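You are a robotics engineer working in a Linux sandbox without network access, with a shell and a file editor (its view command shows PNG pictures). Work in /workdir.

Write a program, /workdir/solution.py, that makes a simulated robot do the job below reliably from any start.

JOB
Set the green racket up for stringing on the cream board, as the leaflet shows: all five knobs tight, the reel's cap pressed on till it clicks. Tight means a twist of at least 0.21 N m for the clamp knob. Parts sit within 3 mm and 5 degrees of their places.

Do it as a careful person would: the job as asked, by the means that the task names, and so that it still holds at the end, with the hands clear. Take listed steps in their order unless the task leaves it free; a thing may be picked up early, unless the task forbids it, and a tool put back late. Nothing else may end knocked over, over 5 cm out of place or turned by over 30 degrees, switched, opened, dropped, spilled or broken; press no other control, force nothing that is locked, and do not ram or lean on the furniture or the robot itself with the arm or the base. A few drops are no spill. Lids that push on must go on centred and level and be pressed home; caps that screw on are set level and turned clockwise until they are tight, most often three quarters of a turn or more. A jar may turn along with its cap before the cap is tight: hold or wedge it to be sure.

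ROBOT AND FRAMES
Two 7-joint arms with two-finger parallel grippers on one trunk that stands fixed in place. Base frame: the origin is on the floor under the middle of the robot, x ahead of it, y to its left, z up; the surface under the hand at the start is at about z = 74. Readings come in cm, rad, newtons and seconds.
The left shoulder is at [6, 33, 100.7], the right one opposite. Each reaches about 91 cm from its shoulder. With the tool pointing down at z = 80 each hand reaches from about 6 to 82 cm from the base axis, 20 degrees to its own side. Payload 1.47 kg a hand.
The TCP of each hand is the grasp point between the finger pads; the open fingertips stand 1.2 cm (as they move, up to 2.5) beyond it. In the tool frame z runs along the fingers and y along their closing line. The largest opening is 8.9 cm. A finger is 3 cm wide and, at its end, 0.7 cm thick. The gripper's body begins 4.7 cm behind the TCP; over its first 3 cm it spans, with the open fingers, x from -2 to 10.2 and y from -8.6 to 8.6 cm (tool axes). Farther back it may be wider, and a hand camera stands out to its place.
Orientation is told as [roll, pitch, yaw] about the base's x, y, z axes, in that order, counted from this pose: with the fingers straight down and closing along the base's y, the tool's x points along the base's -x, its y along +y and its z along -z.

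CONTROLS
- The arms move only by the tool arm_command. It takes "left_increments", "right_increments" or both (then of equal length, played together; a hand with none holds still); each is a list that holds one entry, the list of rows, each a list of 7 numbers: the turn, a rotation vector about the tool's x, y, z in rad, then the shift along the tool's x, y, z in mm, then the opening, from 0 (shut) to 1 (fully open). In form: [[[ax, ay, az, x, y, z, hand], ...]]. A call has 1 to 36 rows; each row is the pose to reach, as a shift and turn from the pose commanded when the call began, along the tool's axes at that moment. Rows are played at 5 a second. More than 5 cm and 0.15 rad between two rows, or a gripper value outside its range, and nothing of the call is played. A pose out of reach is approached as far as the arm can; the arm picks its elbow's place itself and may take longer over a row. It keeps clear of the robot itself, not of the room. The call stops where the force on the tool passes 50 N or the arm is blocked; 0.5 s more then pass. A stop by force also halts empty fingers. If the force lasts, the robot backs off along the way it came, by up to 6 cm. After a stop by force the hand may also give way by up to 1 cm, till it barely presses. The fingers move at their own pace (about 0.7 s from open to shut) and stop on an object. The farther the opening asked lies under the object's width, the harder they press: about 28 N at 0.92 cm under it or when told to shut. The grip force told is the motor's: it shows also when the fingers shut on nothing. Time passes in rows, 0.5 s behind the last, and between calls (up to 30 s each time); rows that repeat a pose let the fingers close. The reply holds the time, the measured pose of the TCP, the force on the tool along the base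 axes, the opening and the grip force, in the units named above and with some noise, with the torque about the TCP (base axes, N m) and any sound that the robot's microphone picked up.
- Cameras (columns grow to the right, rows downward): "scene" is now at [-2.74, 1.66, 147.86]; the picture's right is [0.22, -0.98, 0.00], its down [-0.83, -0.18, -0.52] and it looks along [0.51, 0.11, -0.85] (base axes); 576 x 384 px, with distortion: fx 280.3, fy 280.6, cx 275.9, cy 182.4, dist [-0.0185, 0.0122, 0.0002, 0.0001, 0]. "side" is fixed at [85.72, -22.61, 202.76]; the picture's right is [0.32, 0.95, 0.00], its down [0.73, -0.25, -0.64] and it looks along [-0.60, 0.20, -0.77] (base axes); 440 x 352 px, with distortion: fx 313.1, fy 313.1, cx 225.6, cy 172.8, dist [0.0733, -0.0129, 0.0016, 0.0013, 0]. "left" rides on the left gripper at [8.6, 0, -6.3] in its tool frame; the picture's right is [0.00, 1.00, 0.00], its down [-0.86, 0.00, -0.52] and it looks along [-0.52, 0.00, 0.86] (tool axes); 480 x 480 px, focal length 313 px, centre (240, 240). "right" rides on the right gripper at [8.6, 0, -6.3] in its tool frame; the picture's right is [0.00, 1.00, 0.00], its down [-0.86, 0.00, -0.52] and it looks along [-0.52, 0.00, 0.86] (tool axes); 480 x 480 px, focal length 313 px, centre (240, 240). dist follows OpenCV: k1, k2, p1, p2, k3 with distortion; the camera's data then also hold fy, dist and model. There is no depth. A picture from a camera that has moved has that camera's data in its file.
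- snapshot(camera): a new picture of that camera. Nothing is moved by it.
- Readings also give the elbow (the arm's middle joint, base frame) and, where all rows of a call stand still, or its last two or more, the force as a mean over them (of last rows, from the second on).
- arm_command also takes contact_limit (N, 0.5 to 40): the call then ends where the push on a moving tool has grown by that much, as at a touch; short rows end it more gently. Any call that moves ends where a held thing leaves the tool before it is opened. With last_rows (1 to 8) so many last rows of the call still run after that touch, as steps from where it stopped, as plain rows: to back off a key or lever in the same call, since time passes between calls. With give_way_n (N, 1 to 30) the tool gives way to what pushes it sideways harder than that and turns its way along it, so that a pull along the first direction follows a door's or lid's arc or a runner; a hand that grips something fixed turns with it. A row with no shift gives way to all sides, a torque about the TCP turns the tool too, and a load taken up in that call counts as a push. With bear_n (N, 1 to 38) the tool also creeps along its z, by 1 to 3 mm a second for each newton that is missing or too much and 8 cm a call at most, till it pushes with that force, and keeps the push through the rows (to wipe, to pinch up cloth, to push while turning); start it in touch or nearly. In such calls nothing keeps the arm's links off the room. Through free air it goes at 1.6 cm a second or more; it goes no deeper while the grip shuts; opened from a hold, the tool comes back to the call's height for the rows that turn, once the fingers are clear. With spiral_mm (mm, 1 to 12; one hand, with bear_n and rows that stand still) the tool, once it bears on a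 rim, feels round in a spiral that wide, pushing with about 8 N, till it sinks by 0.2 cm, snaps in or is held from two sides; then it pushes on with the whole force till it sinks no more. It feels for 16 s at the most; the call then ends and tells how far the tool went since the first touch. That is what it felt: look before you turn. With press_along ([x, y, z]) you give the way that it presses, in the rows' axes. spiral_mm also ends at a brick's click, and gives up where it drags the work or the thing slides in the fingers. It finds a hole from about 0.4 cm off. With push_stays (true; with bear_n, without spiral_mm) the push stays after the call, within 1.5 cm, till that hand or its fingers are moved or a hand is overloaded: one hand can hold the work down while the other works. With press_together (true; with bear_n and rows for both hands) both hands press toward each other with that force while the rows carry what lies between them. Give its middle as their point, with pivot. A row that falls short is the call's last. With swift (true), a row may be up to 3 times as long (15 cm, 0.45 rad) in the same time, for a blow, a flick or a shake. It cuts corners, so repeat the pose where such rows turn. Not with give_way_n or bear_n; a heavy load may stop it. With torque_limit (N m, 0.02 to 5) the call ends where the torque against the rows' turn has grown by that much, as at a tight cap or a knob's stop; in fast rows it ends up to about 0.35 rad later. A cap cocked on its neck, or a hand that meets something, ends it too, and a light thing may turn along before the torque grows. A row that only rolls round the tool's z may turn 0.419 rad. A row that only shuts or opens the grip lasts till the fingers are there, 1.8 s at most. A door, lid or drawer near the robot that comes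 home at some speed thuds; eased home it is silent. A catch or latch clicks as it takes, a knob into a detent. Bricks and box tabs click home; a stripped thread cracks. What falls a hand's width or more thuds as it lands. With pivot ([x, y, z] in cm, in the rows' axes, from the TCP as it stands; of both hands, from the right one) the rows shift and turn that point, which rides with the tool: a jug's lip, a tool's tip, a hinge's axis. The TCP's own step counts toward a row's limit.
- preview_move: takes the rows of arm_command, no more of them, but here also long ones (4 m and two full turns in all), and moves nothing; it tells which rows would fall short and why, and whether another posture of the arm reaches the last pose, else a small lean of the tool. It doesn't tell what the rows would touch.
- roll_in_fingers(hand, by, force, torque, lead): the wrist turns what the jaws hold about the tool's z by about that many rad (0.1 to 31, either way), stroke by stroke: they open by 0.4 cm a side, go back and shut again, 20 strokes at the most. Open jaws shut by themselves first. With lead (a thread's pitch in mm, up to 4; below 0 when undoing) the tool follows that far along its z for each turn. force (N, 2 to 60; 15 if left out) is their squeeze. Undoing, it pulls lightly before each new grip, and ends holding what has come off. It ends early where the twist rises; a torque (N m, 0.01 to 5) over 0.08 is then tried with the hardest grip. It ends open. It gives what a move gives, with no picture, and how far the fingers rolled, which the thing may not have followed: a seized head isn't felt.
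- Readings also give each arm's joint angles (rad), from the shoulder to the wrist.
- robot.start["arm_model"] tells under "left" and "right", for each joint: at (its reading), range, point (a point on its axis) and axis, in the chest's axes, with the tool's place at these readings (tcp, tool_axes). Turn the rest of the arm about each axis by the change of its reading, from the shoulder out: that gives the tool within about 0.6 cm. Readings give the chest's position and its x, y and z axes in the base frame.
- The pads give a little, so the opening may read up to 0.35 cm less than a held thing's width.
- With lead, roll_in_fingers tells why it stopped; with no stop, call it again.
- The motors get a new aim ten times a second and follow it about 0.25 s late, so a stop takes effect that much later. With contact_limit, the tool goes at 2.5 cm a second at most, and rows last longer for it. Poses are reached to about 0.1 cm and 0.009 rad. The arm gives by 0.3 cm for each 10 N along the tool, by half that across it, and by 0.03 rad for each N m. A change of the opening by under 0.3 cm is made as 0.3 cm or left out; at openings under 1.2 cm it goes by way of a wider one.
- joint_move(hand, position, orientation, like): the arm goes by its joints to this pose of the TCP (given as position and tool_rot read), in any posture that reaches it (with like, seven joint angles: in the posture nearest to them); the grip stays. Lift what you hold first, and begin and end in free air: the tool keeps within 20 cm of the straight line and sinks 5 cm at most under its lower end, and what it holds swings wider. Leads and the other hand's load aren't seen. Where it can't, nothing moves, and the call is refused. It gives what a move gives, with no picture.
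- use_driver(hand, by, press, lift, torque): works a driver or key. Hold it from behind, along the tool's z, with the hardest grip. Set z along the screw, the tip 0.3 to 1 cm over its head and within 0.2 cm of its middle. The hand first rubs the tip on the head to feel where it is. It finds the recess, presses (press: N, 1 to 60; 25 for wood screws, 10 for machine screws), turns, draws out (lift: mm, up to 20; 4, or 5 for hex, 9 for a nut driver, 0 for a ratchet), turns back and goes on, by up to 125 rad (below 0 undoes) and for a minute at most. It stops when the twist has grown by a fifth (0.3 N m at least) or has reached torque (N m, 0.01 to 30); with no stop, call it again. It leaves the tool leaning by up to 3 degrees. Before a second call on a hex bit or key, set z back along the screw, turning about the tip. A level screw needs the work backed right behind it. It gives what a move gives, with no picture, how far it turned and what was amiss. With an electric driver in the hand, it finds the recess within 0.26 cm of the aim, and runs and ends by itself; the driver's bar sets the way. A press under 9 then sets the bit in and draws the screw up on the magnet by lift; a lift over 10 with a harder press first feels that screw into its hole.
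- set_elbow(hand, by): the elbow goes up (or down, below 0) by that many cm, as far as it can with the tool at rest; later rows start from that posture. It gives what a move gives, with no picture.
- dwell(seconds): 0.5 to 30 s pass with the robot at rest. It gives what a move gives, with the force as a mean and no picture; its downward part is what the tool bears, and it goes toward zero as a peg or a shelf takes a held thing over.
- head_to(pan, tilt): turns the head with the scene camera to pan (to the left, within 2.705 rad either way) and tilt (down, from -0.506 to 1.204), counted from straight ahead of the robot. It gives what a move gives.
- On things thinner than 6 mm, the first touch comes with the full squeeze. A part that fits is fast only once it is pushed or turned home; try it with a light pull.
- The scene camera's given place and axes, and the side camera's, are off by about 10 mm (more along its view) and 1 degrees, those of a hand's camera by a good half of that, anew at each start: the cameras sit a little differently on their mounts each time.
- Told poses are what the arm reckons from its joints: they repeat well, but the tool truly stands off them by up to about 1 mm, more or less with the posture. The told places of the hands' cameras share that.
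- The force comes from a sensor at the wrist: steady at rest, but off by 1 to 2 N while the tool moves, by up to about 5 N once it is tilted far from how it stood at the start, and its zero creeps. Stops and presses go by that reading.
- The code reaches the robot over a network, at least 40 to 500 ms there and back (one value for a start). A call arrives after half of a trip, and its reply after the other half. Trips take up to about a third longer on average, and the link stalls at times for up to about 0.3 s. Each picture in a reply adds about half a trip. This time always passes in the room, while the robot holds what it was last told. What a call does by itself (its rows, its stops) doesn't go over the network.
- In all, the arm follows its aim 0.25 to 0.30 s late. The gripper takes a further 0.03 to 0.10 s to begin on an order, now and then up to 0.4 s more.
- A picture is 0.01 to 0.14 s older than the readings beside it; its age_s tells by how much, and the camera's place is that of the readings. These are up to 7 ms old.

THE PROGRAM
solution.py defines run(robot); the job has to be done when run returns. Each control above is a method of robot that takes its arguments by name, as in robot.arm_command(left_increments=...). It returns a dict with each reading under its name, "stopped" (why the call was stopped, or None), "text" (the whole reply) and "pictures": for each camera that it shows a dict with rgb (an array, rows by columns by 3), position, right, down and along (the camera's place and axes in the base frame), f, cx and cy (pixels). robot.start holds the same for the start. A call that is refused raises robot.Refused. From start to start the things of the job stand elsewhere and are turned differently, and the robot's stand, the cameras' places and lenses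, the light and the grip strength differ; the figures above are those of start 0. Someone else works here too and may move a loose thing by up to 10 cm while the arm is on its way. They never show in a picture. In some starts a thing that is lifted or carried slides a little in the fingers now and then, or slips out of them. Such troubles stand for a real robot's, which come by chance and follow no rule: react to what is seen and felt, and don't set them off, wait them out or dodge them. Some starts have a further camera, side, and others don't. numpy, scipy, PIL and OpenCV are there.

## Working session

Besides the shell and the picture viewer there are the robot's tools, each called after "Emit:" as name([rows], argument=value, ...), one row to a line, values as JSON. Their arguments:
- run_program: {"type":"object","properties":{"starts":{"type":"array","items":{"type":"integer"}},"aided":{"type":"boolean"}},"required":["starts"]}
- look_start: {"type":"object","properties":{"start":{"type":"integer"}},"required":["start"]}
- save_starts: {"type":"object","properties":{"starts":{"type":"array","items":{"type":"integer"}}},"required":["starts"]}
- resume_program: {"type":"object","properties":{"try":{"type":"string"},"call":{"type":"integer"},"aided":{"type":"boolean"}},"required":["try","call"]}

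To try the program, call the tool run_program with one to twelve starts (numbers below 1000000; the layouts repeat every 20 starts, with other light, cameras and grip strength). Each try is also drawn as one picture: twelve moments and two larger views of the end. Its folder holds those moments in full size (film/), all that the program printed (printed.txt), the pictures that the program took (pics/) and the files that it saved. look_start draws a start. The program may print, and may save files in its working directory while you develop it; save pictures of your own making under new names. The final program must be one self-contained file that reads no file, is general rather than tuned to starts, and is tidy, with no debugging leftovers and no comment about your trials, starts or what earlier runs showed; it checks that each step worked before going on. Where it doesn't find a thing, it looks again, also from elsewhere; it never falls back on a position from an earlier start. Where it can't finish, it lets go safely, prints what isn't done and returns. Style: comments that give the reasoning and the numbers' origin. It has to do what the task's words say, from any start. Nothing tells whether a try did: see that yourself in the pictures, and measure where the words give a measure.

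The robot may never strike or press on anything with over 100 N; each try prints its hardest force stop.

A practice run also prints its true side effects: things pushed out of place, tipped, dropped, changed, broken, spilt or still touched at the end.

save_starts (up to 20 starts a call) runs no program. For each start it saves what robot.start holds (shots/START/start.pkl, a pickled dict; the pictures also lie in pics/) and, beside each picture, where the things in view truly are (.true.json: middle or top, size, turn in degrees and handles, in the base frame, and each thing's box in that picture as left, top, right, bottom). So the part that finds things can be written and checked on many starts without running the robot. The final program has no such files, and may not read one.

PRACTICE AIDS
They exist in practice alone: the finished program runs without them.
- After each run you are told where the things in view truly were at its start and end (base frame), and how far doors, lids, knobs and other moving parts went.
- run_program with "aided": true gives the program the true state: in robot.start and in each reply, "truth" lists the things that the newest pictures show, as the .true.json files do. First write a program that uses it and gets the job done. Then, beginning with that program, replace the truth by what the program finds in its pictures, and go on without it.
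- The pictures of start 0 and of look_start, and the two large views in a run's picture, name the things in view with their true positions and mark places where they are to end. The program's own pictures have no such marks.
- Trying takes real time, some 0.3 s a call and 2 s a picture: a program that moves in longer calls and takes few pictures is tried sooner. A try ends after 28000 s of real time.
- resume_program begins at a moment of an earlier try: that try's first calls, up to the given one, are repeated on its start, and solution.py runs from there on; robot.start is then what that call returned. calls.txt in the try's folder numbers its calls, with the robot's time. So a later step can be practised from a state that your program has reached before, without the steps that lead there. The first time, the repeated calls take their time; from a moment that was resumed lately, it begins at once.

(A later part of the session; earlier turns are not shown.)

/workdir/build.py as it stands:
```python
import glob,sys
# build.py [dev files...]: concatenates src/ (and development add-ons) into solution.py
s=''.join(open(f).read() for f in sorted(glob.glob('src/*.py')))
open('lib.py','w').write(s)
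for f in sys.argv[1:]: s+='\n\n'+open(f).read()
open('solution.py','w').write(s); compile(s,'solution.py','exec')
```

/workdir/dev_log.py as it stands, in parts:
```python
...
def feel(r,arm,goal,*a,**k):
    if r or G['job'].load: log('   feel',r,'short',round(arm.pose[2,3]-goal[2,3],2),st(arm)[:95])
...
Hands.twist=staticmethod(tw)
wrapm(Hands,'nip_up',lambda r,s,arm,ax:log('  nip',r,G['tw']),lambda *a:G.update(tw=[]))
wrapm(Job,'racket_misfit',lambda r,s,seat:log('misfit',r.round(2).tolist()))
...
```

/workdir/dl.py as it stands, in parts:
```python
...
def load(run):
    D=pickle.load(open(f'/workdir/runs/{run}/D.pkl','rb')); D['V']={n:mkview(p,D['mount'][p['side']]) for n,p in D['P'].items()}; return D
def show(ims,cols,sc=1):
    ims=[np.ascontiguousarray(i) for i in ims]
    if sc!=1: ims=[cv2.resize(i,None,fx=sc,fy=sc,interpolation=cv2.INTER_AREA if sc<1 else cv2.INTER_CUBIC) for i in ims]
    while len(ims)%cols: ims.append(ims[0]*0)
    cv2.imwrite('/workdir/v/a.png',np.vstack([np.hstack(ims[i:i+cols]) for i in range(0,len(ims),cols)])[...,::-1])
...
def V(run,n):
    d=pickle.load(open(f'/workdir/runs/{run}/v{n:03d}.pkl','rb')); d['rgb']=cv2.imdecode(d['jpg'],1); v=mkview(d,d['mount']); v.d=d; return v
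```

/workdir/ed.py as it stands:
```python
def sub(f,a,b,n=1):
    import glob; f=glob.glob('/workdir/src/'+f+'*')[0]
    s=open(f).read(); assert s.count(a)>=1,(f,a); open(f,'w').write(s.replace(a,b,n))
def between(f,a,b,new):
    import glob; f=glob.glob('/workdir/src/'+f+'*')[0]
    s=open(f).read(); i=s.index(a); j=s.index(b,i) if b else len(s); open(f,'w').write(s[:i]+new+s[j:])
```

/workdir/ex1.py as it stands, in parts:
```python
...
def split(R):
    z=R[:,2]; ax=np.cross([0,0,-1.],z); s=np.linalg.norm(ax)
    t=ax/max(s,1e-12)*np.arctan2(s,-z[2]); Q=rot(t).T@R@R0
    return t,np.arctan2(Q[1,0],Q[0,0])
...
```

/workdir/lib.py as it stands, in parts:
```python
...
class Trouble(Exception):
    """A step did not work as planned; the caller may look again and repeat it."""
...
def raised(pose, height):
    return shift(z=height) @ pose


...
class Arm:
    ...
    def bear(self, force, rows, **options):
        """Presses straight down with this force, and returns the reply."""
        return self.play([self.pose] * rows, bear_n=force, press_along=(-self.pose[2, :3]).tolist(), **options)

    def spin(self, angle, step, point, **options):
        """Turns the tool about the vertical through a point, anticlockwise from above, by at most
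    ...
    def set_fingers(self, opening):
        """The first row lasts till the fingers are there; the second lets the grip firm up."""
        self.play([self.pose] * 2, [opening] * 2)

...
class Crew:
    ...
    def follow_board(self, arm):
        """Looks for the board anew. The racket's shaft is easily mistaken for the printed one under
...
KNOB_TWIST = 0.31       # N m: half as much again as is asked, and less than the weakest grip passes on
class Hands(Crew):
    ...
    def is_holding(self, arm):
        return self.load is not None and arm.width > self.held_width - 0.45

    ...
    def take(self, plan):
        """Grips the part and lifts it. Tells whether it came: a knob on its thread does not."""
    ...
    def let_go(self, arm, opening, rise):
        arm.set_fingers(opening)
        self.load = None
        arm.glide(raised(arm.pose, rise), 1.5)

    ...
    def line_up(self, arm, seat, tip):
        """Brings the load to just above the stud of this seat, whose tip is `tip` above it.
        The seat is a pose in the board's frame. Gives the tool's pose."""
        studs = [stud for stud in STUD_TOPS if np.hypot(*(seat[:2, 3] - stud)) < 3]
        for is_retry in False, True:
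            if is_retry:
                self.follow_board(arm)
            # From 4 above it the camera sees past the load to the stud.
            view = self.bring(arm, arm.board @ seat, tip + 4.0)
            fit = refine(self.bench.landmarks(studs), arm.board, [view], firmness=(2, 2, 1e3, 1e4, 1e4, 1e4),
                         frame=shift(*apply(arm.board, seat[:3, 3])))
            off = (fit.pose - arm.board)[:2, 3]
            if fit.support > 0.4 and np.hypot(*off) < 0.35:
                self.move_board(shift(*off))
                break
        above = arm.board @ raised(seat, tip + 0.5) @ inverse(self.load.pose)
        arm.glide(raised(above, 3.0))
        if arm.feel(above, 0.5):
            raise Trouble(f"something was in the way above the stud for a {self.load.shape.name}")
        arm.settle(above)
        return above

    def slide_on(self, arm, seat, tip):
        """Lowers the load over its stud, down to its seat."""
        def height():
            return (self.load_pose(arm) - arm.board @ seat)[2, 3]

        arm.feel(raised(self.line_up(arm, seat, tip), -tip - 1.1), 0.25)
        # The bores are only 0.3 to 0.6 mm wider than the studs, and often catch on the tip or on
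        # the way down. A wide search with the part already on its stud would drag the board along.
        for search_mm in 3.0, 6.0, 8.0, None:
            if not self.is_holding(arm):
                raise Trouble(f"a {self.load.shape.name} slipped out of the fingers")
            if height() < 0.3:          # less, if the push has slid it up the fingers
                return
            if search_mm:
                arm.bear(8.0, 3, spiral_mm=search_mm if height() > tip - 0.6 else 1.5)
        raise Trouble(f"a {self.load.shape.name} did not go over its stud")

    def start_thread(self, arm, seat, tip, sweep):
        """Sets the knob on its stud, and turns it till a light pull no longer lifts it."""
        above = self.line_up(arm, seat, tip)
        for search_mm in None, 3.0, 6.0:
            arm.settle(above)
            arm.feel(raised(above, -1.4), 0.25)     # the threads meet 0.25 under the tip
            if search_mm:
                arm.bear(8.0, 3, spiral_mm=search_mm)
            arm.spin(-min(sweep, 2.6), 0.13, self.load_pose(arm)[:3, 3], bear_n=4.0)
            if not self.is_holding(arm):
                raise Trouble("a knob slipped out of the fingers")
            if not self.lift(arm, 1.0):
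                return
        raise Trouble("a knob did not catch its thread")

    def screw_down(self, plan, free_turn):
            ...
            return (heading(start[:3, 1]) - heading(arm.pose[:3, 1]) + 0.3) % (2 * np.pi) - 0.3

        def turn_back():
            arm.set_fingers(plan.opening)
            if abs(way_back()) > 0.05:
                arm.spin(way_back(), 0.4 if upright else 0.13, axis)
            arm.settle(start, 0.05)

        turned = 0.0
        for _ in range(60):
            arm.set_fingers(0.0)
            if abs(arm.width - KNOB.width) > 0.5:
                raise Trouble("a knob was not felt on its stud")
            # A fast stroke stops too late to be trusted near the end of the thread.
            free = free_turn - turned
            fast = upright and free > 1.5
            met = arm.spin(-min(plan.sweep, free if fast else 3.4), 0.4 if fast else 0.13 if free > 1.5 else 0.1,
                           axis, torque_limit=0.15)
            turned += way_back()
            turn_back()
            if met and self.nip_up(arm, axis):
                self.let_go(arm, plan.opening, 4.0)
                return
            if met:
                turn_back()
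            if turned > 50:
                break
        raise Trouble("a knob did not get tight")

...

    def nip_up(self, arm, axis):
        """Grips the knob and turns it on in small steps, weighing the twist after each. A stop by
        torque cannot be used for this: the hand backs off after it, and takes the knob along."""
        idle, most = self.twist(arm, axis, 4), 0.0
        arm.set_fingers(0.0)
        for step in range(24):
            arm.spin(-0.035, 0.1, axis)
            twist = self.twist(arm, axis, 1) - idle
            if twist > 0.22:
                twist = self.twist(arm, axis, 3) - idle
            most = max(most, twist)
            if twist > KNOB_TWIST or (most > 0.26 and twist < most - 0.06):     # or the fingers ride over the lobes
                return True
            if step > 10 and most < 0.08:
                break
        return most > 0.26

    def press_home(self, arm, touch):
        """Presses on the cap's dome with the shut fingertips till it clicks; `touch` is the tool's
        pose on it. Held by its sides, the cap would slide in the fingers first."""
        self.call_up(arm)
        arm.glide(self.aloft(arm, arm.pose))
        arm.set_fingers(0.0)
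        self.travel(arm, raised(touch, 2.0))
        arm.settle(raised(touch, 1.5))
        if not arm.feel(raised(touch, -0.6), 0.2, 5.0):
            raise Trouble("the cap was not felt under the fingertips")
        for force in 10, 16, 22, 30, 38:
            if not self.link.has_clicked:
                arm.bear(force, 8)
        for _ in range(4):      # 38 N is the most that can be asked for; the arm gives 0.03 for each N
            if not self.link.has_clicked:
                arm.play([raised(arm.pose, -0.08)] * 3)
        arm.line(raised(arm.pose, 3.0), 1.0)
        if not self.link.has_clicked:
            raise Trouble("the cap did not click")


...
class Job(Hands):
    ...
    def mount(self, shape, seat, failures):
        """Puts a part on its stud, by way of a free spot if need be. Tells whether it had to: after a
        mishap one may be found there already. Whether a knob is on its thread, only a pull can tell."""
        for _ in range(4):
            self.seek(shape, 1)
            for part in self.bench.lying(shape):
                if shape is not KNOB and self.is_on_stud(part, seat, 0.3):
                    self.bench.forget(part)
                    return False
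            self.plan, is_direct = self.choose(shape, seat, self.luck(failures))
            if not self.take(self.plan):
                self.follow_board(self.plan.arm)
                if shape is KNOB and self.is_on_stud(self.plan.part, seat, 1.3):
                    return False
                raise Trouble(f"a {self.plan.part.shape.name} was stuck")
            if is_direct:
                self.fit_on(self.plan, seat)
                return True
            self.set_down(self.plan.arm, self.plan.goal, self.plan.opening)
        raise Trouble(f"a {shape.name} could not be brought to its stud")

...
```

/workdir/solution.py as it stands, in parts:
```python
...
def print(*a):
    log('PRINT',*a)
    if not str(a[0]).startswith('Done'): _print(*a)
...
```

View /workdir/runs/019_start11/film.png

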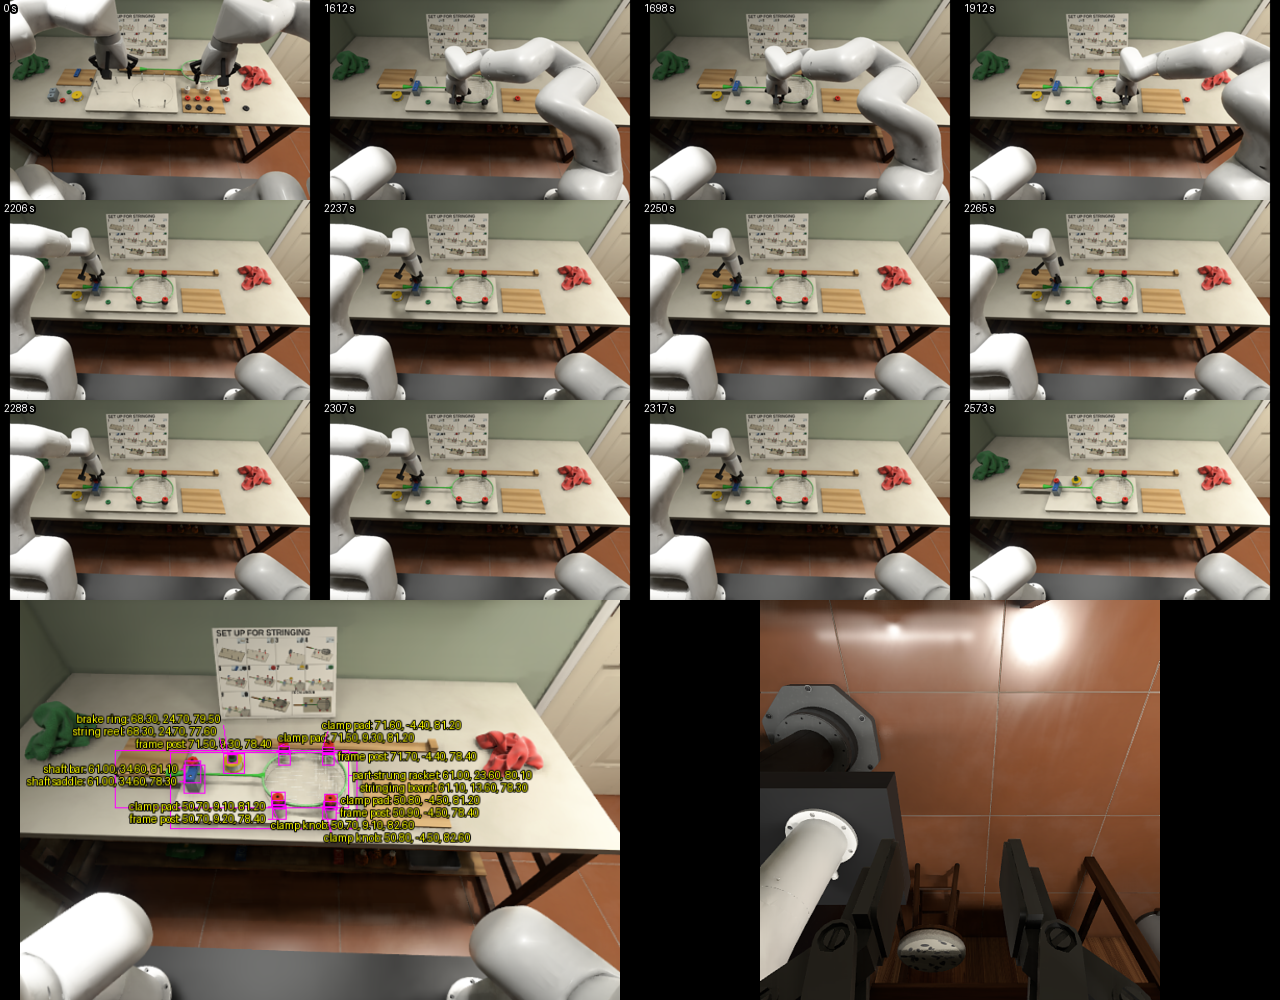

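```bash
cd /workdir && for s in 0 2 3 10 11 12; do stat -c '%y' runs/019_start$s/solution.py runs/019_start$s/bench.pkl runs/019_start$s/film.png | cut -c12-19 | tr '\n' ' '; echo; done; grep -h "  nip" runs/019_*/log.txt | python3 -c "
import sys,ast
for l in sys.stdin:
    a=l.index('['); v=ast.literal_eval(l[a:]); print(l[:a].split()[-1][0],len(v),[round(x-v[0],2) for x in v[-7:]],end=' | ')
"; echo; grep -h "line_up" runs/019_*/log.txt | awk '{print $5}' | sort | uniq -c | tr '\n' ' '; grep -h "HEARD\|follow\|landmarks\|STOP\|REFUSED" runs/019_*/log.txt | cut -c1-120 | grep -v "joint_move was" | head -40
```

```text
08:36:38 08:42:30 00:00:00 
08:36:36 08:42:20 00:00:00 
08:36:16 08:42:14 00:00:00 
08:36:14 08:42:08 00:00:00 
08:36:16 08:42:28 00:00:00 
08:36:16 08:41:30 00:00:00 
F 33 [0.1, 0.15, 0.02, 0.07, -0.05, -0.03, 0.1] | T 17 [0.26, 0.46, 0.24, 0.5, 0.25, 0.36, 0.33] | T 21 [0.24, 0.17, 0.32, 0.24, 0.21, 0.32, 0.33] | T 30 [0.19, 0.26, 0.26, 0.29, 0.2, 0.45, 0.29] | T 35 [0.18, 0.42, 0.22, 0.28, 0.28, 0.44, 0.31] | F 32 [-0.14, 0.0, 0.09, 0.26, 0.1, 0.21, 0.18] | T 14 [0.24, 0.49, 0.24, 0.31, 0.24, 0.55, 0.34] | F 39 [0.23, 0.26, 0.22, 0.32, 0.25, 0.25, 0.19] | T 35 [0.26, 0.34, 0.29, 0.28, 0.23, 0.29, 0.23] | T 31 [0.27, 0.26, 0.29, 0.33, 0.26, 0.28, 0.2] | T 22 [0.27, 0.21, 0.2, 0.25, 0.18, 0.37, 0.32] | F 32 [0.2, 0.38, 0.22, 0.43, 0.22, 0.38, 0.24] | T 7 [0.0, 0.28, 0.13, 0.42, 0.26, 0.41, 0.32] | F 31 [0.08, 0.38, 0.12, 0.42, 0.19, 0.28, 0.21] | T 12 [0.26, 0.27, 0.28, 0.35, 0.27, 0.48, 0.21] | T 28 [0.22, 0.27, 0.27, 0.36, 0.22, 0.26, 0.16] | T 29 [0.1, 0.23, 0.26, 0.27, 0.27, 0.45, 0.32] | F 29 [0.15, 0.2, 0.2, 0.29, 0.16, 0.37, 0.19] | T 23 [0.24, 0.23, 0.26, 0.25, 0.22, 0.25, 0.13] | T 20 [0.27, 0.28, 0.25, 0.26, 0.44, 0.27, 0.19] | F 29 [-0.02, 0.06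, 0.07, 0.01, -0.18, -0.04, 0.06] | T 18 [0.15, 0.43, 0.29, 0.32, 0.25, 0.38, 0.23] | T 21 [0.22, 0.35, 0.21, 0.28, 0.3, 0.45, 0.23] | T 36 [0.23, 0.32, 0.27, 0.37, 0.24, 0.35, 0.22] | F 34 [0.15, 0.04, 0.06, 0.07, -0.02, -0.06, -0.15] | T 14 [0.19, 0.42, 0.21, 0.53, 0.25, 0.44, 0.32] | T 35 [0.29, 0.44, 0.26, 0.35, 0.26, 0.44, 0.27] | F 40 [0.25, 0.19, 0.21, 0.26, 0.19, 0.25, 0.17] | T 32 [0.31, 0.41, 0.27, 0.39, 0.28, 0.37, 0.24] | F 31 [0.1, 0.04, 0.02, -0.06, 0.07, -0.09, -0.08] | T 11 [-0.08, -0.07, 0.22, 0.16, 0.19, 0.22, 0.32] | T 31 [0.2, 0.24, 0.16, 0.35, 0.21, 0.33, 0.27] | T 28 [0.26, 0.43, 0.29, 0.36, 0.25, 0.28, 0.23] | F 33 [0.12, 0.31, 0.18, 0.37, 0.21, 0.3, 0.16] | T 10 [0.19, 0.49, 0.19, 0.52, 0.29, 0.31, 0.22] | T 37 [0.21, 0.4, 0.27, 0.37, 0.26, 0.37, 0.26] | T 36 [0.25, 0.36, 0.24, 0.41, 0.27, 0.28, 0.23] | F 33 [0.17, 0.36, 0.21, 0.39, 0.24, 0.38, 0.23] | T 7 [0.0, 0.36, 0.1, 0.28, 0.29, 0.25, 0.2] | T 21 [0.1, 0.46, 0.14, 0.49, 0.25, 0.27, 0.33] | T 28 [0.28, 0.34, 0.3, 0.33, 0.25, 0.4, 0.2] | T 31 [0.24, 0.25, 0.28, 0.28, 0.3, 0.38, 0.14] | 
      1 sup0.29       1 sup0.30       1 sup0.38       1 sup0.39       2 sup0.41       1 sup0.42       1 sup0.43       1 sup0.45       1 sup0.46       2 sup0.47       1 sup0.48       1 sup0.49       1 sup0.50       1 sup0.51       1 sup0.52       1 sup0.54       2 sup0.55       2 sup0.56       2 sup0.57       1 sup0.58       1 sup0.59       3 sup0.60       3 sup0.61       2 sup0.62       2 sup0.63       1 sup0.64       2 sup0.65       1 sup0.66       2 sup0.67       6 sup0.68       2 sup0.70       1 sup0.71       3 sup0.72       3 sup0.73       2 sup0.74       5 sup0.75       4 sup0.76       2 sup0.77       8 sup0.78       5 sup0.79       4 sup0.80       5 sup0.81       7 sup0.82       6 sup0.83       1 sup0.84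       2 sup0.85       2 sup0.86       1 sup0.90 529/106 STOP arm_command stopped in row 3 (left hand): it sank and bears again, or is held from two sides; the commanded
642/115 STOP arm_command stopped in row 3 (left hand): it sank and bears again, or is held from two sides; the commanded
685/116 STOP arm_command stopped in row 3 (right hand): it sank and bears again, or is held from two sides; the commande
2040/170 STOP arm_command stopped in row 3 (left hand): it sank and bears again, or is held from two sides; the commande
2059/170 HEARD snap arm_command
2188/168 STOP arm_command stopped in row 3 (left hand): it sank and bears again, or is held from two sides; the commande
2228/170 STOP arm_command stopped in row 3 (left hand): it sank and bears again, or is held from two sides; the commande
2248/170 HEARD snap arm_command
526/120    landmarks sup0.62 [61.15  2.39 76.13] 0.0052
526/120    landmarks sup0.62 [61.15  2.39 76.12] 0.0051
526/121    landmarks sup0.62 [61.15  2.39 76.12] 0.0051
526/121    landmarks sup0.62 [61.15  2.39 76.12] 0.0051
526/121 follow [61.15  2.39 76.13] 0.0051
553/121 STOP arm_command stopped in row 3 (left hand): it sank and bears again, or is held from two sides; the commanded
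593/123 STOP arm_command stopped in row 3 (left hand): it sank and bears again, or is held from two sides; the commanded
679/126 STOP arm_command stopped in row 3 (right hand): it sank and bears again, or is held from two sides; the commande
716/127 STOP arm_command stopped in row 3 (right hand): it sank and bears again, or is held from two sides; the commande
2387/168 STOP arm_command stopped in row 3 (left hand): it sank and bears again, or is held from two sides; the commande
2401/168 STOP arm_command stopped in row 3 (left hand): it sank and bears again, or is held from two sides; the commande
2549/176 STOP arm_command stopped in row 3 (left hand): it sank and bears again, or is held from two sides; the commande
2568/177 HEARD snap arm_command
546/95 STOP arm_command stopped in row 3 (left hand): it sank and bears again, or is held from two sides; the commanded 
589/96 STOP arm_command stopped in row 3 (left hand): it sank and bears again, or is held from two sides; the commanded 
625/97 STOP arm_command stopped in row 3 (left hand): it sank and bears again, or is held from two sides; the commanded 
668/98 STOP arm_command stopped in row 3 (right hand): it sank and bears again, or is held from two sides; the commanded
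2357/175 STOP arm_command stopped in row 3 (left hand): it sank and bears again, or is held from two sides; the commande
2379/175 HEARD snap arm_command
625/85 STOP arm_command stopped in row 3 (left hand): it sank and bears again, or is held from two sides; the commanded 
669/86 STOP arm_command stopped in row 3 (left hand): it sank and bears again, or is held from two sides; the commanded 
865/103 STOP arm_command stopped in row 3 (left hand): it sank and bears again, or is held from two sides; the commanded
2606/155 STOP arm_command stopped in row 3 (left hand): it sank and bears again, or is held from two sides; the commande
2683/160 HEARD snap arm_command
386/90    landmarks sup0.60 [41.6  11.69 76.02] 0.0018
386/91    landmarks sup0.60 [41.6  11.69 76.03] 0.0018
386/91    landmarks sup0.60 [41.6  11.69 76.03] 0.0018
386/91    landmarks sup0.60 [41.6  11.69 76.03] 0.0018
386/91 follow [41.6  11.69 76.02] 0.0018
421/92 STOP arm_command stopped in row 3 (left hand): it sank and bears again, or is held from two sides; the commanded 
532/96 STOP arm_command stopped in row 3 (left hand): it sank and bears again, or is held from two sides; the commanded 
615/99 STOP arm_command stopped in row 3 (right hand): it sank and bears again, or is held from two sides; the commanded
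```

```bash
cd /workdir && for s in 0 11; do ls runs/019_start$s/pics | wc -l; for f in $(ls runs/019_start$s/v*.pkl | awk 'NR%9==0'); do stat -c '%y' $f | cut -c12-16; done | tr '\n' ' '; echo; done; grep -n "PRINT" -B7 runs/019_start11/log.txt | cut -c1-220; grep -n "PRINT Try" -B4 runs/019_start{2,0,10}/log.txt -h | cut -c1-200; df -h . | tail -1
```

```text
452
08:37 08:40 08:44 08:46 08:51 08:54 08:56 09:00 10:35 
454
08:37 08:40 08:44 08:47 08:52 08:55 08:59 09:25 10:34 11:09 
337-2359/168    feel False short -0.05 [ 7.15 22.24  5.6 ] F[-0.2  0.1  1.2] T[0.01 0.01 0.01] w5.6/22.7  
338-2364/168    feel True short 6.2 [ 7.26 22.28  5.6 ] F[-0.2  0.3  0.3] T[-0.03 -0.03  0.01] w5.6/22.9 stopped in row 4 (left han
339-2382/168    bear 8.0 {'spiral_mm': 3.0} [ 7.11 22.31  5.36] F[-0.5  0.3  8.6] T[-0.03  0.13  0.02] w5.55/22.8   []
340-2387/168 STOP arm_command stopped in row 3 (left hand): it sank and bears again, or is held from two sides; the commanded pose is now the measured one
341-2387/168    bear 8.0 {'spiral_mm': 6.0} [ 6.85 22.46  4.13] F[ 1.3 -0.6  0.8] T[0.04 0.07 0.02] w5.55/22.7 stopped in row 3 (left hand): it sank and bears again, or is held from two sides; the commanded pose is now t
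342-2401/168 STOP arm_command stopped in row 3 (left hand): it sank and bears again, or is held from two sides; the commanded pose is now the measured one
343-2401/168    bear 8.0 {'spiral_mm': 1.5} [ 7.05 22.44  3.3 ] F[ 0.7 -0.3  1.1] T[0.06 0.05 0.01] w5.55/22.9 stopped in row 3 (left hand): it sank and bears again, or is held from two sides; the commanded pose is now t
344:2401/168 PRINT Trying again, since a reel did not go over its stud.
--
379-2549/176    bear 8.0 {'spiral_mm': 3.0} [ 7.13 22.21  4.11] F[0.3 0.  0.9] T[0.02 0.03 0.01] w1.75/23.9 stopped in row 3 (left hand): it sank and bears again, or is held from two sides; the commanded pose is now th  
380-2553/176    fit_on v 97 sup0.77 d(tool) [-0.    0.05 -0.15] rot [ 0.  0. -0.]
381-2561/177    feel True short 0.73 [ 7.22 22.23  8.43] F[0.2 0.2 1.7] T[-0.01  0.04  0.  ] w0.0/18.1 stopped in row 10 (left hand)
382-2564/177    bear 10 {} [ 7.23 22.24  8.41] F[-4.6  0.9 10.1] T[0.02 0.18 0.  ] w0.0/18.0   []
383-2566/177    bear 16 {} [ 7.27 22.23  8.38] F[-5.3  1.1 15.4] T[ 0.01  0.25 -0.01] w0.0/18.2   []
384-2568/177 HEARD snap arm_command
385-2568/177    bear 22 {} [ 7.25 22.24  8.29] F[-9.4  1.5 21.2] T[ 0.08  0.33 -0.01] w0.0/17.8  snap []
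386:2570/177 PRINT The racket is set up for stringing.
117-719/87    fit_on v 57 sup0.77 d(tool) [ 0.06 -0.   -0.08] rot [ 0. -0.  0.]
118-719/87 == pad [-10.4   -6.82] 0
119-739/92 plan  left pad[ 33.2 -33.   75.2]t26m0.78 cost1.4 tilt0.46/0.00 open5.0 sweep5.5 tip [0.   0.   0.44] goal [36.15 -0.02 80.66]
120-758/92    confirm v 61 sup0.78 d(tool) [ 0.01 -0.09 -0.01] rot [0.04 0.   0.09]
121:764/92 PRINT Trying again, since the grip on a pad was 0.0 wide.
--
95-533/106    fit_on v 54 sup0.78 d(tool) [ 0.03  0.03 -0.25] rot [0. 0. 0.]
96-533/106 == pad [10.4  -6.82] 0
97-533/107 plan  left pad[ 26.7 -14.9  75.3]t0m0.84 cost0.0 tilt0.00/0.00 open5.0 sweep5.5 tip [0.  0.  0.2] goal [46.91  3.55 80.71]
98-543/107    confirm v 55 sup0.41 d(tool) [ 0.04 -0.02  0.  ] rot [-0. -0.  0.]
99:543/107 PRINT Trying again, since a pad was not where it had been seen.
--
92-522/98    fit_on v 51 sup0.69 d(tool) [ 0.06 -0.01  0.02] rot [ 0. -0. -0.]
93-522/98 == pad [10.4  -6.82] 0
94-522/101 plan  left pad[ 26.9 -36.   75.3]t0m0.85 cost1.0 tilt0.13/0.13 open5.0 sweep5.5 tip [ 0.03 -0.03  0.42] goal [48.29 -4.6  80.74]
95-536/101    confirm v 52 sup0.24 d(tool) [-0.07 -0.01  0.01] rot [-0.  0.  0.]
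96:536/101 PRINT Trying again, since a pad was not where it had been seen.
/dev/vda        252G  3.9G   78G   5% /
```

```bash
cd /workdir && grep -A3 "PRINT Try" runs/019_start{0,10,2}/log.txt -h | grep -o "plan.*\|pad\[[^]]*\]t[0-9]*m[0-9.]*" | cut -c1-100 | tr '\n' ' '; python3 - <<'EOF'
from dl import *
show([V('019_start0',55).rgb,V('019_start10',52).rgb,V('019_start2',61).rgb],3,0.8)
EOF
grep -h "line_up" runs/019_*/log.txt | awk '$5<"sup0.5"' | cut -c1-100;  grep -h "line_up" runs/019_*/log.txt | sed 's/.*d(tool) \[//;s/\].*//' | awk '{d=sqrt($1*$1+$2*$2); print d}' | sort -n | awk '{a[NR]=$1}END{print a[int(NR/2)],a[int(NR*.9)],a[NR-2],a[NR-1],a[NR]}'
```

```text
pad[ 33.4 -36.9  74.5]t0m0.87 pad[ 24.3 -21.6  75.3]t0m0.76 pad[27.6 -9.7 75.3]t0m0.80 plan  right pad[27.6 -9.7 75.3]t0m0.80 cost0.0 tilt0.00/0.00 open5.0 sweep5.5 tip [0.  0.  0.2] goal pad[ 27.  -30.2  75.3]t0m0.84 pad[ 27.1 -24.4  75.3]t0m0.79 pad[ 32.5 -35.5  75.3]t0m0.84 plan  left pad[ 27.  -30.2  75.3]t0m0.84 cost0.0 tilt0.00/0.00 open5.0 sweep5.5 tip [0.  0.  0.2] go pad[ 33.2 -33.1  75.2]t27m0.76 plan  left pad[ 33.2 -33.1  75.2]t26m0.76 cost1.5 tilt0.33/0.13 open5.0 sweep5.5 tip [-0.04  0.01  0 381/97    line_up v 41 sup0.46 d(tool) [ 0.01 -0.01  0.  ] rot [-0.  0. -0.]
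341/89    line_up v 36 sup0.43 d(tool) [ 0.02 -0.06 -0.  ] rot [ 0.  0. -0.]
476/96    line_up v 47 sup0.49 d(tool) [ 0.08 -0.02  0.  ] rot [-0. -0.  0.]
362/103    line_up v 38 sup0.41 d(tool) [-0.12 -0.09 -0.  ] rot [ 0. -0. -0.]
507/110    line_up v 49 sup0.30 d(tool) [ 0.06 -0.01 -0.  ] rot [-0. -0.  0.]
541/121    line_up v 55 sup0.29 d(tool) [ 0.04 -0.03 -0.  ] rot [ 0. -0.  0.]
363/87    line_up v 36 sup0.41 d(tool) [-0.   -0.15 -0.  ] rot [0. 0. 0.]
499/93    line_up v 47 sup0.47 d(tool) [ 0.04 -0.01 -0.  ] rot [ 0. -0. -0.]
415/78    line_up v 36 sup0.42 d(tool) [ 0.08 -0.    0.  ] rot [-0.  0.  0.]
572/84    line_up v 47 sup0.45 d(tool) [-0.    0.01  0.  ] rot [-0. -0. -0.]
2542/154    line_up v 84 sup0.48 d(tool) [-0.02  0.07  0.  ] rot [-0.  0.  0.]
364/82    line_up v 36 sup0.38 d(tool) [0.09 0.05 0.  ] rot [-0.  0. -0.]
401/92    line_up v 42 sup0.39 d(tool) [0.01 0.07 0.  ] rot [-0. -0. -0.]
520/96    line_up v 51 sup0.47 d(tool) [ 0.02  0.14 -0.  ] rot [0. 0. 0.]
0.0583095 0.133417 0.193132 0.196469 0.243311
```

View /workdir/v/a.png

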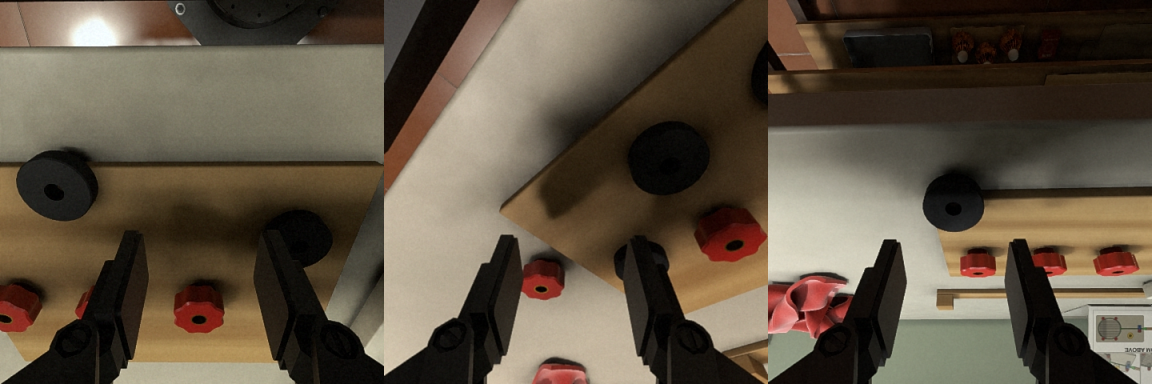

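```bash
cd /workdir && for s in 0 2 3 10 11 12; do echo "-- $s"; grep -h "calibrated\|follow\|misfit" runs/019_start$s/log.txt | cut -d' ' -f2- | cut -c1-140; done; grep -h -A12 "== knob" runs/019_start3/log.txt | head -24 | cut -c1-150
```

```text
-- 0
calibrated left 6 [36.74 10.9  76.11] -0.0477
calibrated right 6 [36.72 10.88 76.11] -0.0503
misfit [[0.0, -0.01, 0.02], [-0.02, -0.01, 0.02], [0.0, 0.03, -0.05], [-0.02, 0.03, -0.05], [0.05, 0.01, -0.02]]
-- 2
calibrated left 6 [46.49  6.74 76.11] 0.0014
calibrated right 6 [46.48  6.74 76.06] 0.0007
misfit [[0.12, 0.02, 0.01], [0.18, 0.02, 0.01], [0.12, -0.08, -0.04], [0.18, -0.08, -0.04], [-0.0, -0.03, -0.01]]
-- 3
calibrated left 6 [41.55 11.66 76.02] 0.003
calibrated right 6 [41.47 11.76 76.1 ] 0.0018
follow [41.6  11.69 76.02] 0.0018
misfit [[0.02, -0.15, -0.08], [-0.01, -0.15, -0.03], [0.02, -0.1, -0.06], [-0.01, -0.1, -0.01], [0.07, -0.13, -0.15]]
-- 10
calibrated left 6 [37.63  1.84 76.09] 0.0406
calibrated right 6 [37.58  1.81 76.14] 0.04
misfit [[0.07, 0.03, 0.01], [0.07, 0.03, 0.03], [0.07, 0.03, -0.07], [0.07, 0.03, -0.05], [0.08, 0.03, -0.06]]
-- 11
calibrated left 6 [61.16  2.37 76.13] 0.0056
calibrated right 5 [61.19  2.37 76.06] 0.0093
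misfit [[-0.0, 0.06, -0.04], [0.01, 0.06, -0.06], [-0.0, 0.05, -0.03], [0.01, 0.05, -0.05], [-0.02, 0.06, 0.01]]
follow [61.15  2.39 76.13] 0.0051
-- 12
calibrated left 6 [41.53  6.88 76.12] 0.0032
calibrated right 6 [41.55  6.83 76.12] 0.0036
misfit [[0.09, 0.04, -0.01], [0.1, 0.04, -0.01], [0.09, 0.02, -0.07], [0.1, 0.02, -0.07], [0.07, 0.03, -0.03]]
725/101 == knob [10.4   6.82] 0
725/102 plan  right knob[36.3 -8.  75.7]t0m0.66 cost0.0 tilt0.00/0.00 open4.8 sweep5.5 tip [0.  0.  0.5] goal [51.91 18.65 81.7 ]
737/102    confirm v 68 sup0.70 d(tool) [ 0.01  0.   -0.  ] rot [0. 0. 0.]
745/103    feel False short -0.07 [ -5.3  -19.83   0.11] F[-0.3 -0.4  0.8] T[ 0.06 -0.05  0.  ] w3.13/27.5  
747/103  taken [ -5.34 -19.8    9.49] F[ 0.1 -0.1  0.5] T[0.01 0.01 0.  ] w3.13/28.1  
751/103    load v 69 sup0.69
751/103    line_up v 69 sup0.75 d(tool) [-0.04 -0.06  0.  ] rot [ 0. -0.  0.]
756/103    feel False short 0.01 [10.46  6.89  7.01] F[ 0.  -0.4  0.7] T[0.06 0.   0.  ] w3.13/27.9  
767/103    feel True short 0.67 [10.38  6.82  6.27] F[ 0.1 -0.1  1.4] T[ 0.08 -0.01  0.01] w3.13/27.8 stopped in row 5 (right h
772/103    spin -2.60 0.13 [10.42  6.85  6.22] F[-0.4 -1.2  3.2] T[0.03 0.   0.02] w3.13/28.2  
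774/103    feel True short -1.0 [10.42  6.85  6.22] F[-0.3 -0.6  0.2] T[ 0.04 -0.01 -0.01] w3.13/28.0 stopped in row 6 (right h
774/103    lift False [10.42  6.85  6.22] F[-0.3 -0.6  0.2] T[ 0.04 -0.01 -0.01] w3.13/28.0 stopped in row 6 (right hand): the force on the tool chang
778/110 plan screw right knob[51.9 18.6 82.8]t0m1.00 cost0.0 tilt0.00/0.00 open4.8 sweep5.5 tip [0.  0.  0.5] goal [51.87 18.59 81.9 ]
--
1032/111 == knob [10.4  -6.82] 0
1032/112 plan  right knob[ 37.5 -14.9  75.7]t0m0.68 cost0.0 tilt0.00/0.00 open4.8 sweep5.5 tip [0.  0.  0.5] goal [51.87  4.95 81.7 ]
1042/112    confirm v 70 sup0.70 d(tool) [-0.    0.03 -0.  ] rot [ 0.  0. -0.]
1049/112    feel False short 0.05 [ -3.94 -26.69   0.25] F[ 0.4 -0.2  1. ] T[0.04 0.06 0.  ] w3.16/28.0  
1051/112  taken [ -4.07 -26.71   9.36] F[ 0.2 -0.3  1. ] T[0.05 0.02 0.  ] w3.16/27.4  
1055/112    load v 71 sup0.62
1055/112    line_up v 71 sup0.75 d(tool) [-0.04 -0.01  0.  ] rot [ 0. -0.  0.]
1058/112    feel False short -0.02 [10.4  -6.83  6.98] F[ 0.2 -0.3  1.3] T[0.06 0.02 0.01] w3.16/28.6  
1060/112    feel True short 0.7 [10.39 -6.82  6.3 ] F[ 0.3 -0.1  1.3] T[0.07 0.   0.01] w3.16/28.0 stopped in row 5 (right hand
1065/112    spin -2.60 0.13 [10.39 -6.83  6.25] F[-0.3 -0.4  4.2] T[0.06 0.06 0.03] w3.16/27.5  
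```

```bash
cd /workdir && cat > e4.py <<'EOF'
from ed import *
between('80',"        # The bores are only 0.3 to 0.6 mm","    def start_thread",'''        # The bores are only 0.3 to 0.6 mm wider than the studs, and often catch on the tip or on
        # the way down. A wide search with the part already on its stud would drag the board along.
        wide_searches = [3.0, 6.0, 8.0]
        for _ in range(9):
            if not self.is_holding(arm):
                raise Trouble(f"a {self.load.shape.name} slipped out of the fingers")
            if height() < 0.3:          # less, if the push has slid it up the fingers
                return
            is_on_tip = height() > tip - 0.6
            if is_on_tip and not wide_searches:
                break
            arm.bear(8.0, 3, spiral_mm=wide_searches.pop(0) if is_on_tip else 1.5)
            if 0.3 <= height() < tip - 0.6:
                arm.feel(raised(arm.pose, -height() - 0.6), 0.25)
        raise Trouble(f"a {self.load.shape.name} did not go over its stud")

''')
sub('80',"if fit.support > 0.4 and np.hypot(*off) < 0.35:","if fit.support > 0.33 and np.hypot(*off) < 0.35:    # a bare stud has the least, about 0.4")
sub('80',"        turned = 0.0\n","        turned, enough = 0.0, 0.26\n")
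sub('80',"""            if met and self.nip_up(arm, axis):
                self.let_go(arm, plan.opening, 4.0)
                return
            if met:
                turn_back()
""","""            if met:
                if self.nip_up(arm, axis, enough):
                    return self.let_go(arm, plan.opening, 4.0)
                enough = max(enough - 0.01, 0.225)      # a weak grip rides over the lobes at less
                turn_back()
""")
between('80',"    def nip_up(","    def press_home",'''    def nip_up(self, arm, axis, enough):
        """Grips the knob and turns it on in small steps, weighing the twist after each, till that is
        full or the fingers ride over the lobes. Tells whether the knob has borne `enough` for some
        seconds. A stop by torque cannot do this: the hand backs off after it, and takes the knob along."""
        idle, most = self.twist(arm, axis, 4), 0.0
        arm.set_fingers(0.0)
        for step in range(24):          # a little more than from one lobe to the next
            arm.spin(-0.035, 0.1, axis)
            twist = self.twist(arm, axis, 1) - idle
            if twist > 0.22:
                twist = self.twist(arm, axis, 3) - idle
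            most = max(most, twist)
            if twist > KNOB_TWIST or (most > enough and twist < most - 0.06) or (step > 10 and most < 0.08):
                break
        return most > enough

''')
sub('90',"""        if not self.take(self.plan):
            raise Trouble("the racket was stuck")""","""        self.follow_board(self.plan.arm)
        if not self.take(self.plan):
            raise Trouble("the racket was stuck")""")
EOF
python3 e4.py; sed -i "s/wrapm(Hands,'nip_up',lambda r,s,arm,ax:/wrapm(Hands,'nip_up',lambda r,s,arm,ax,e:/" dev_log.py; export OMP_NUM_THREADS=1; python3 build.py dev_log.py && timeout 280 python3 mock.py 4
```

```text
4 1297s cpu80  | poL0.7 poL0.7 poL1.1 poL1.2 saL0.5 raL0.0 baL0.2 paL0.0 paL0.0 paL0.0 paL0.0 knL0.0 SL0.0/5.5 knL0.0 ~ ~ SL0.0/5.5 knL0.0 SL0.0/5.5 knL0.0 SL0.0/5.5 knL0.0 SL0.0/5.5 reL1.2 riL0.0 caL1.1
```

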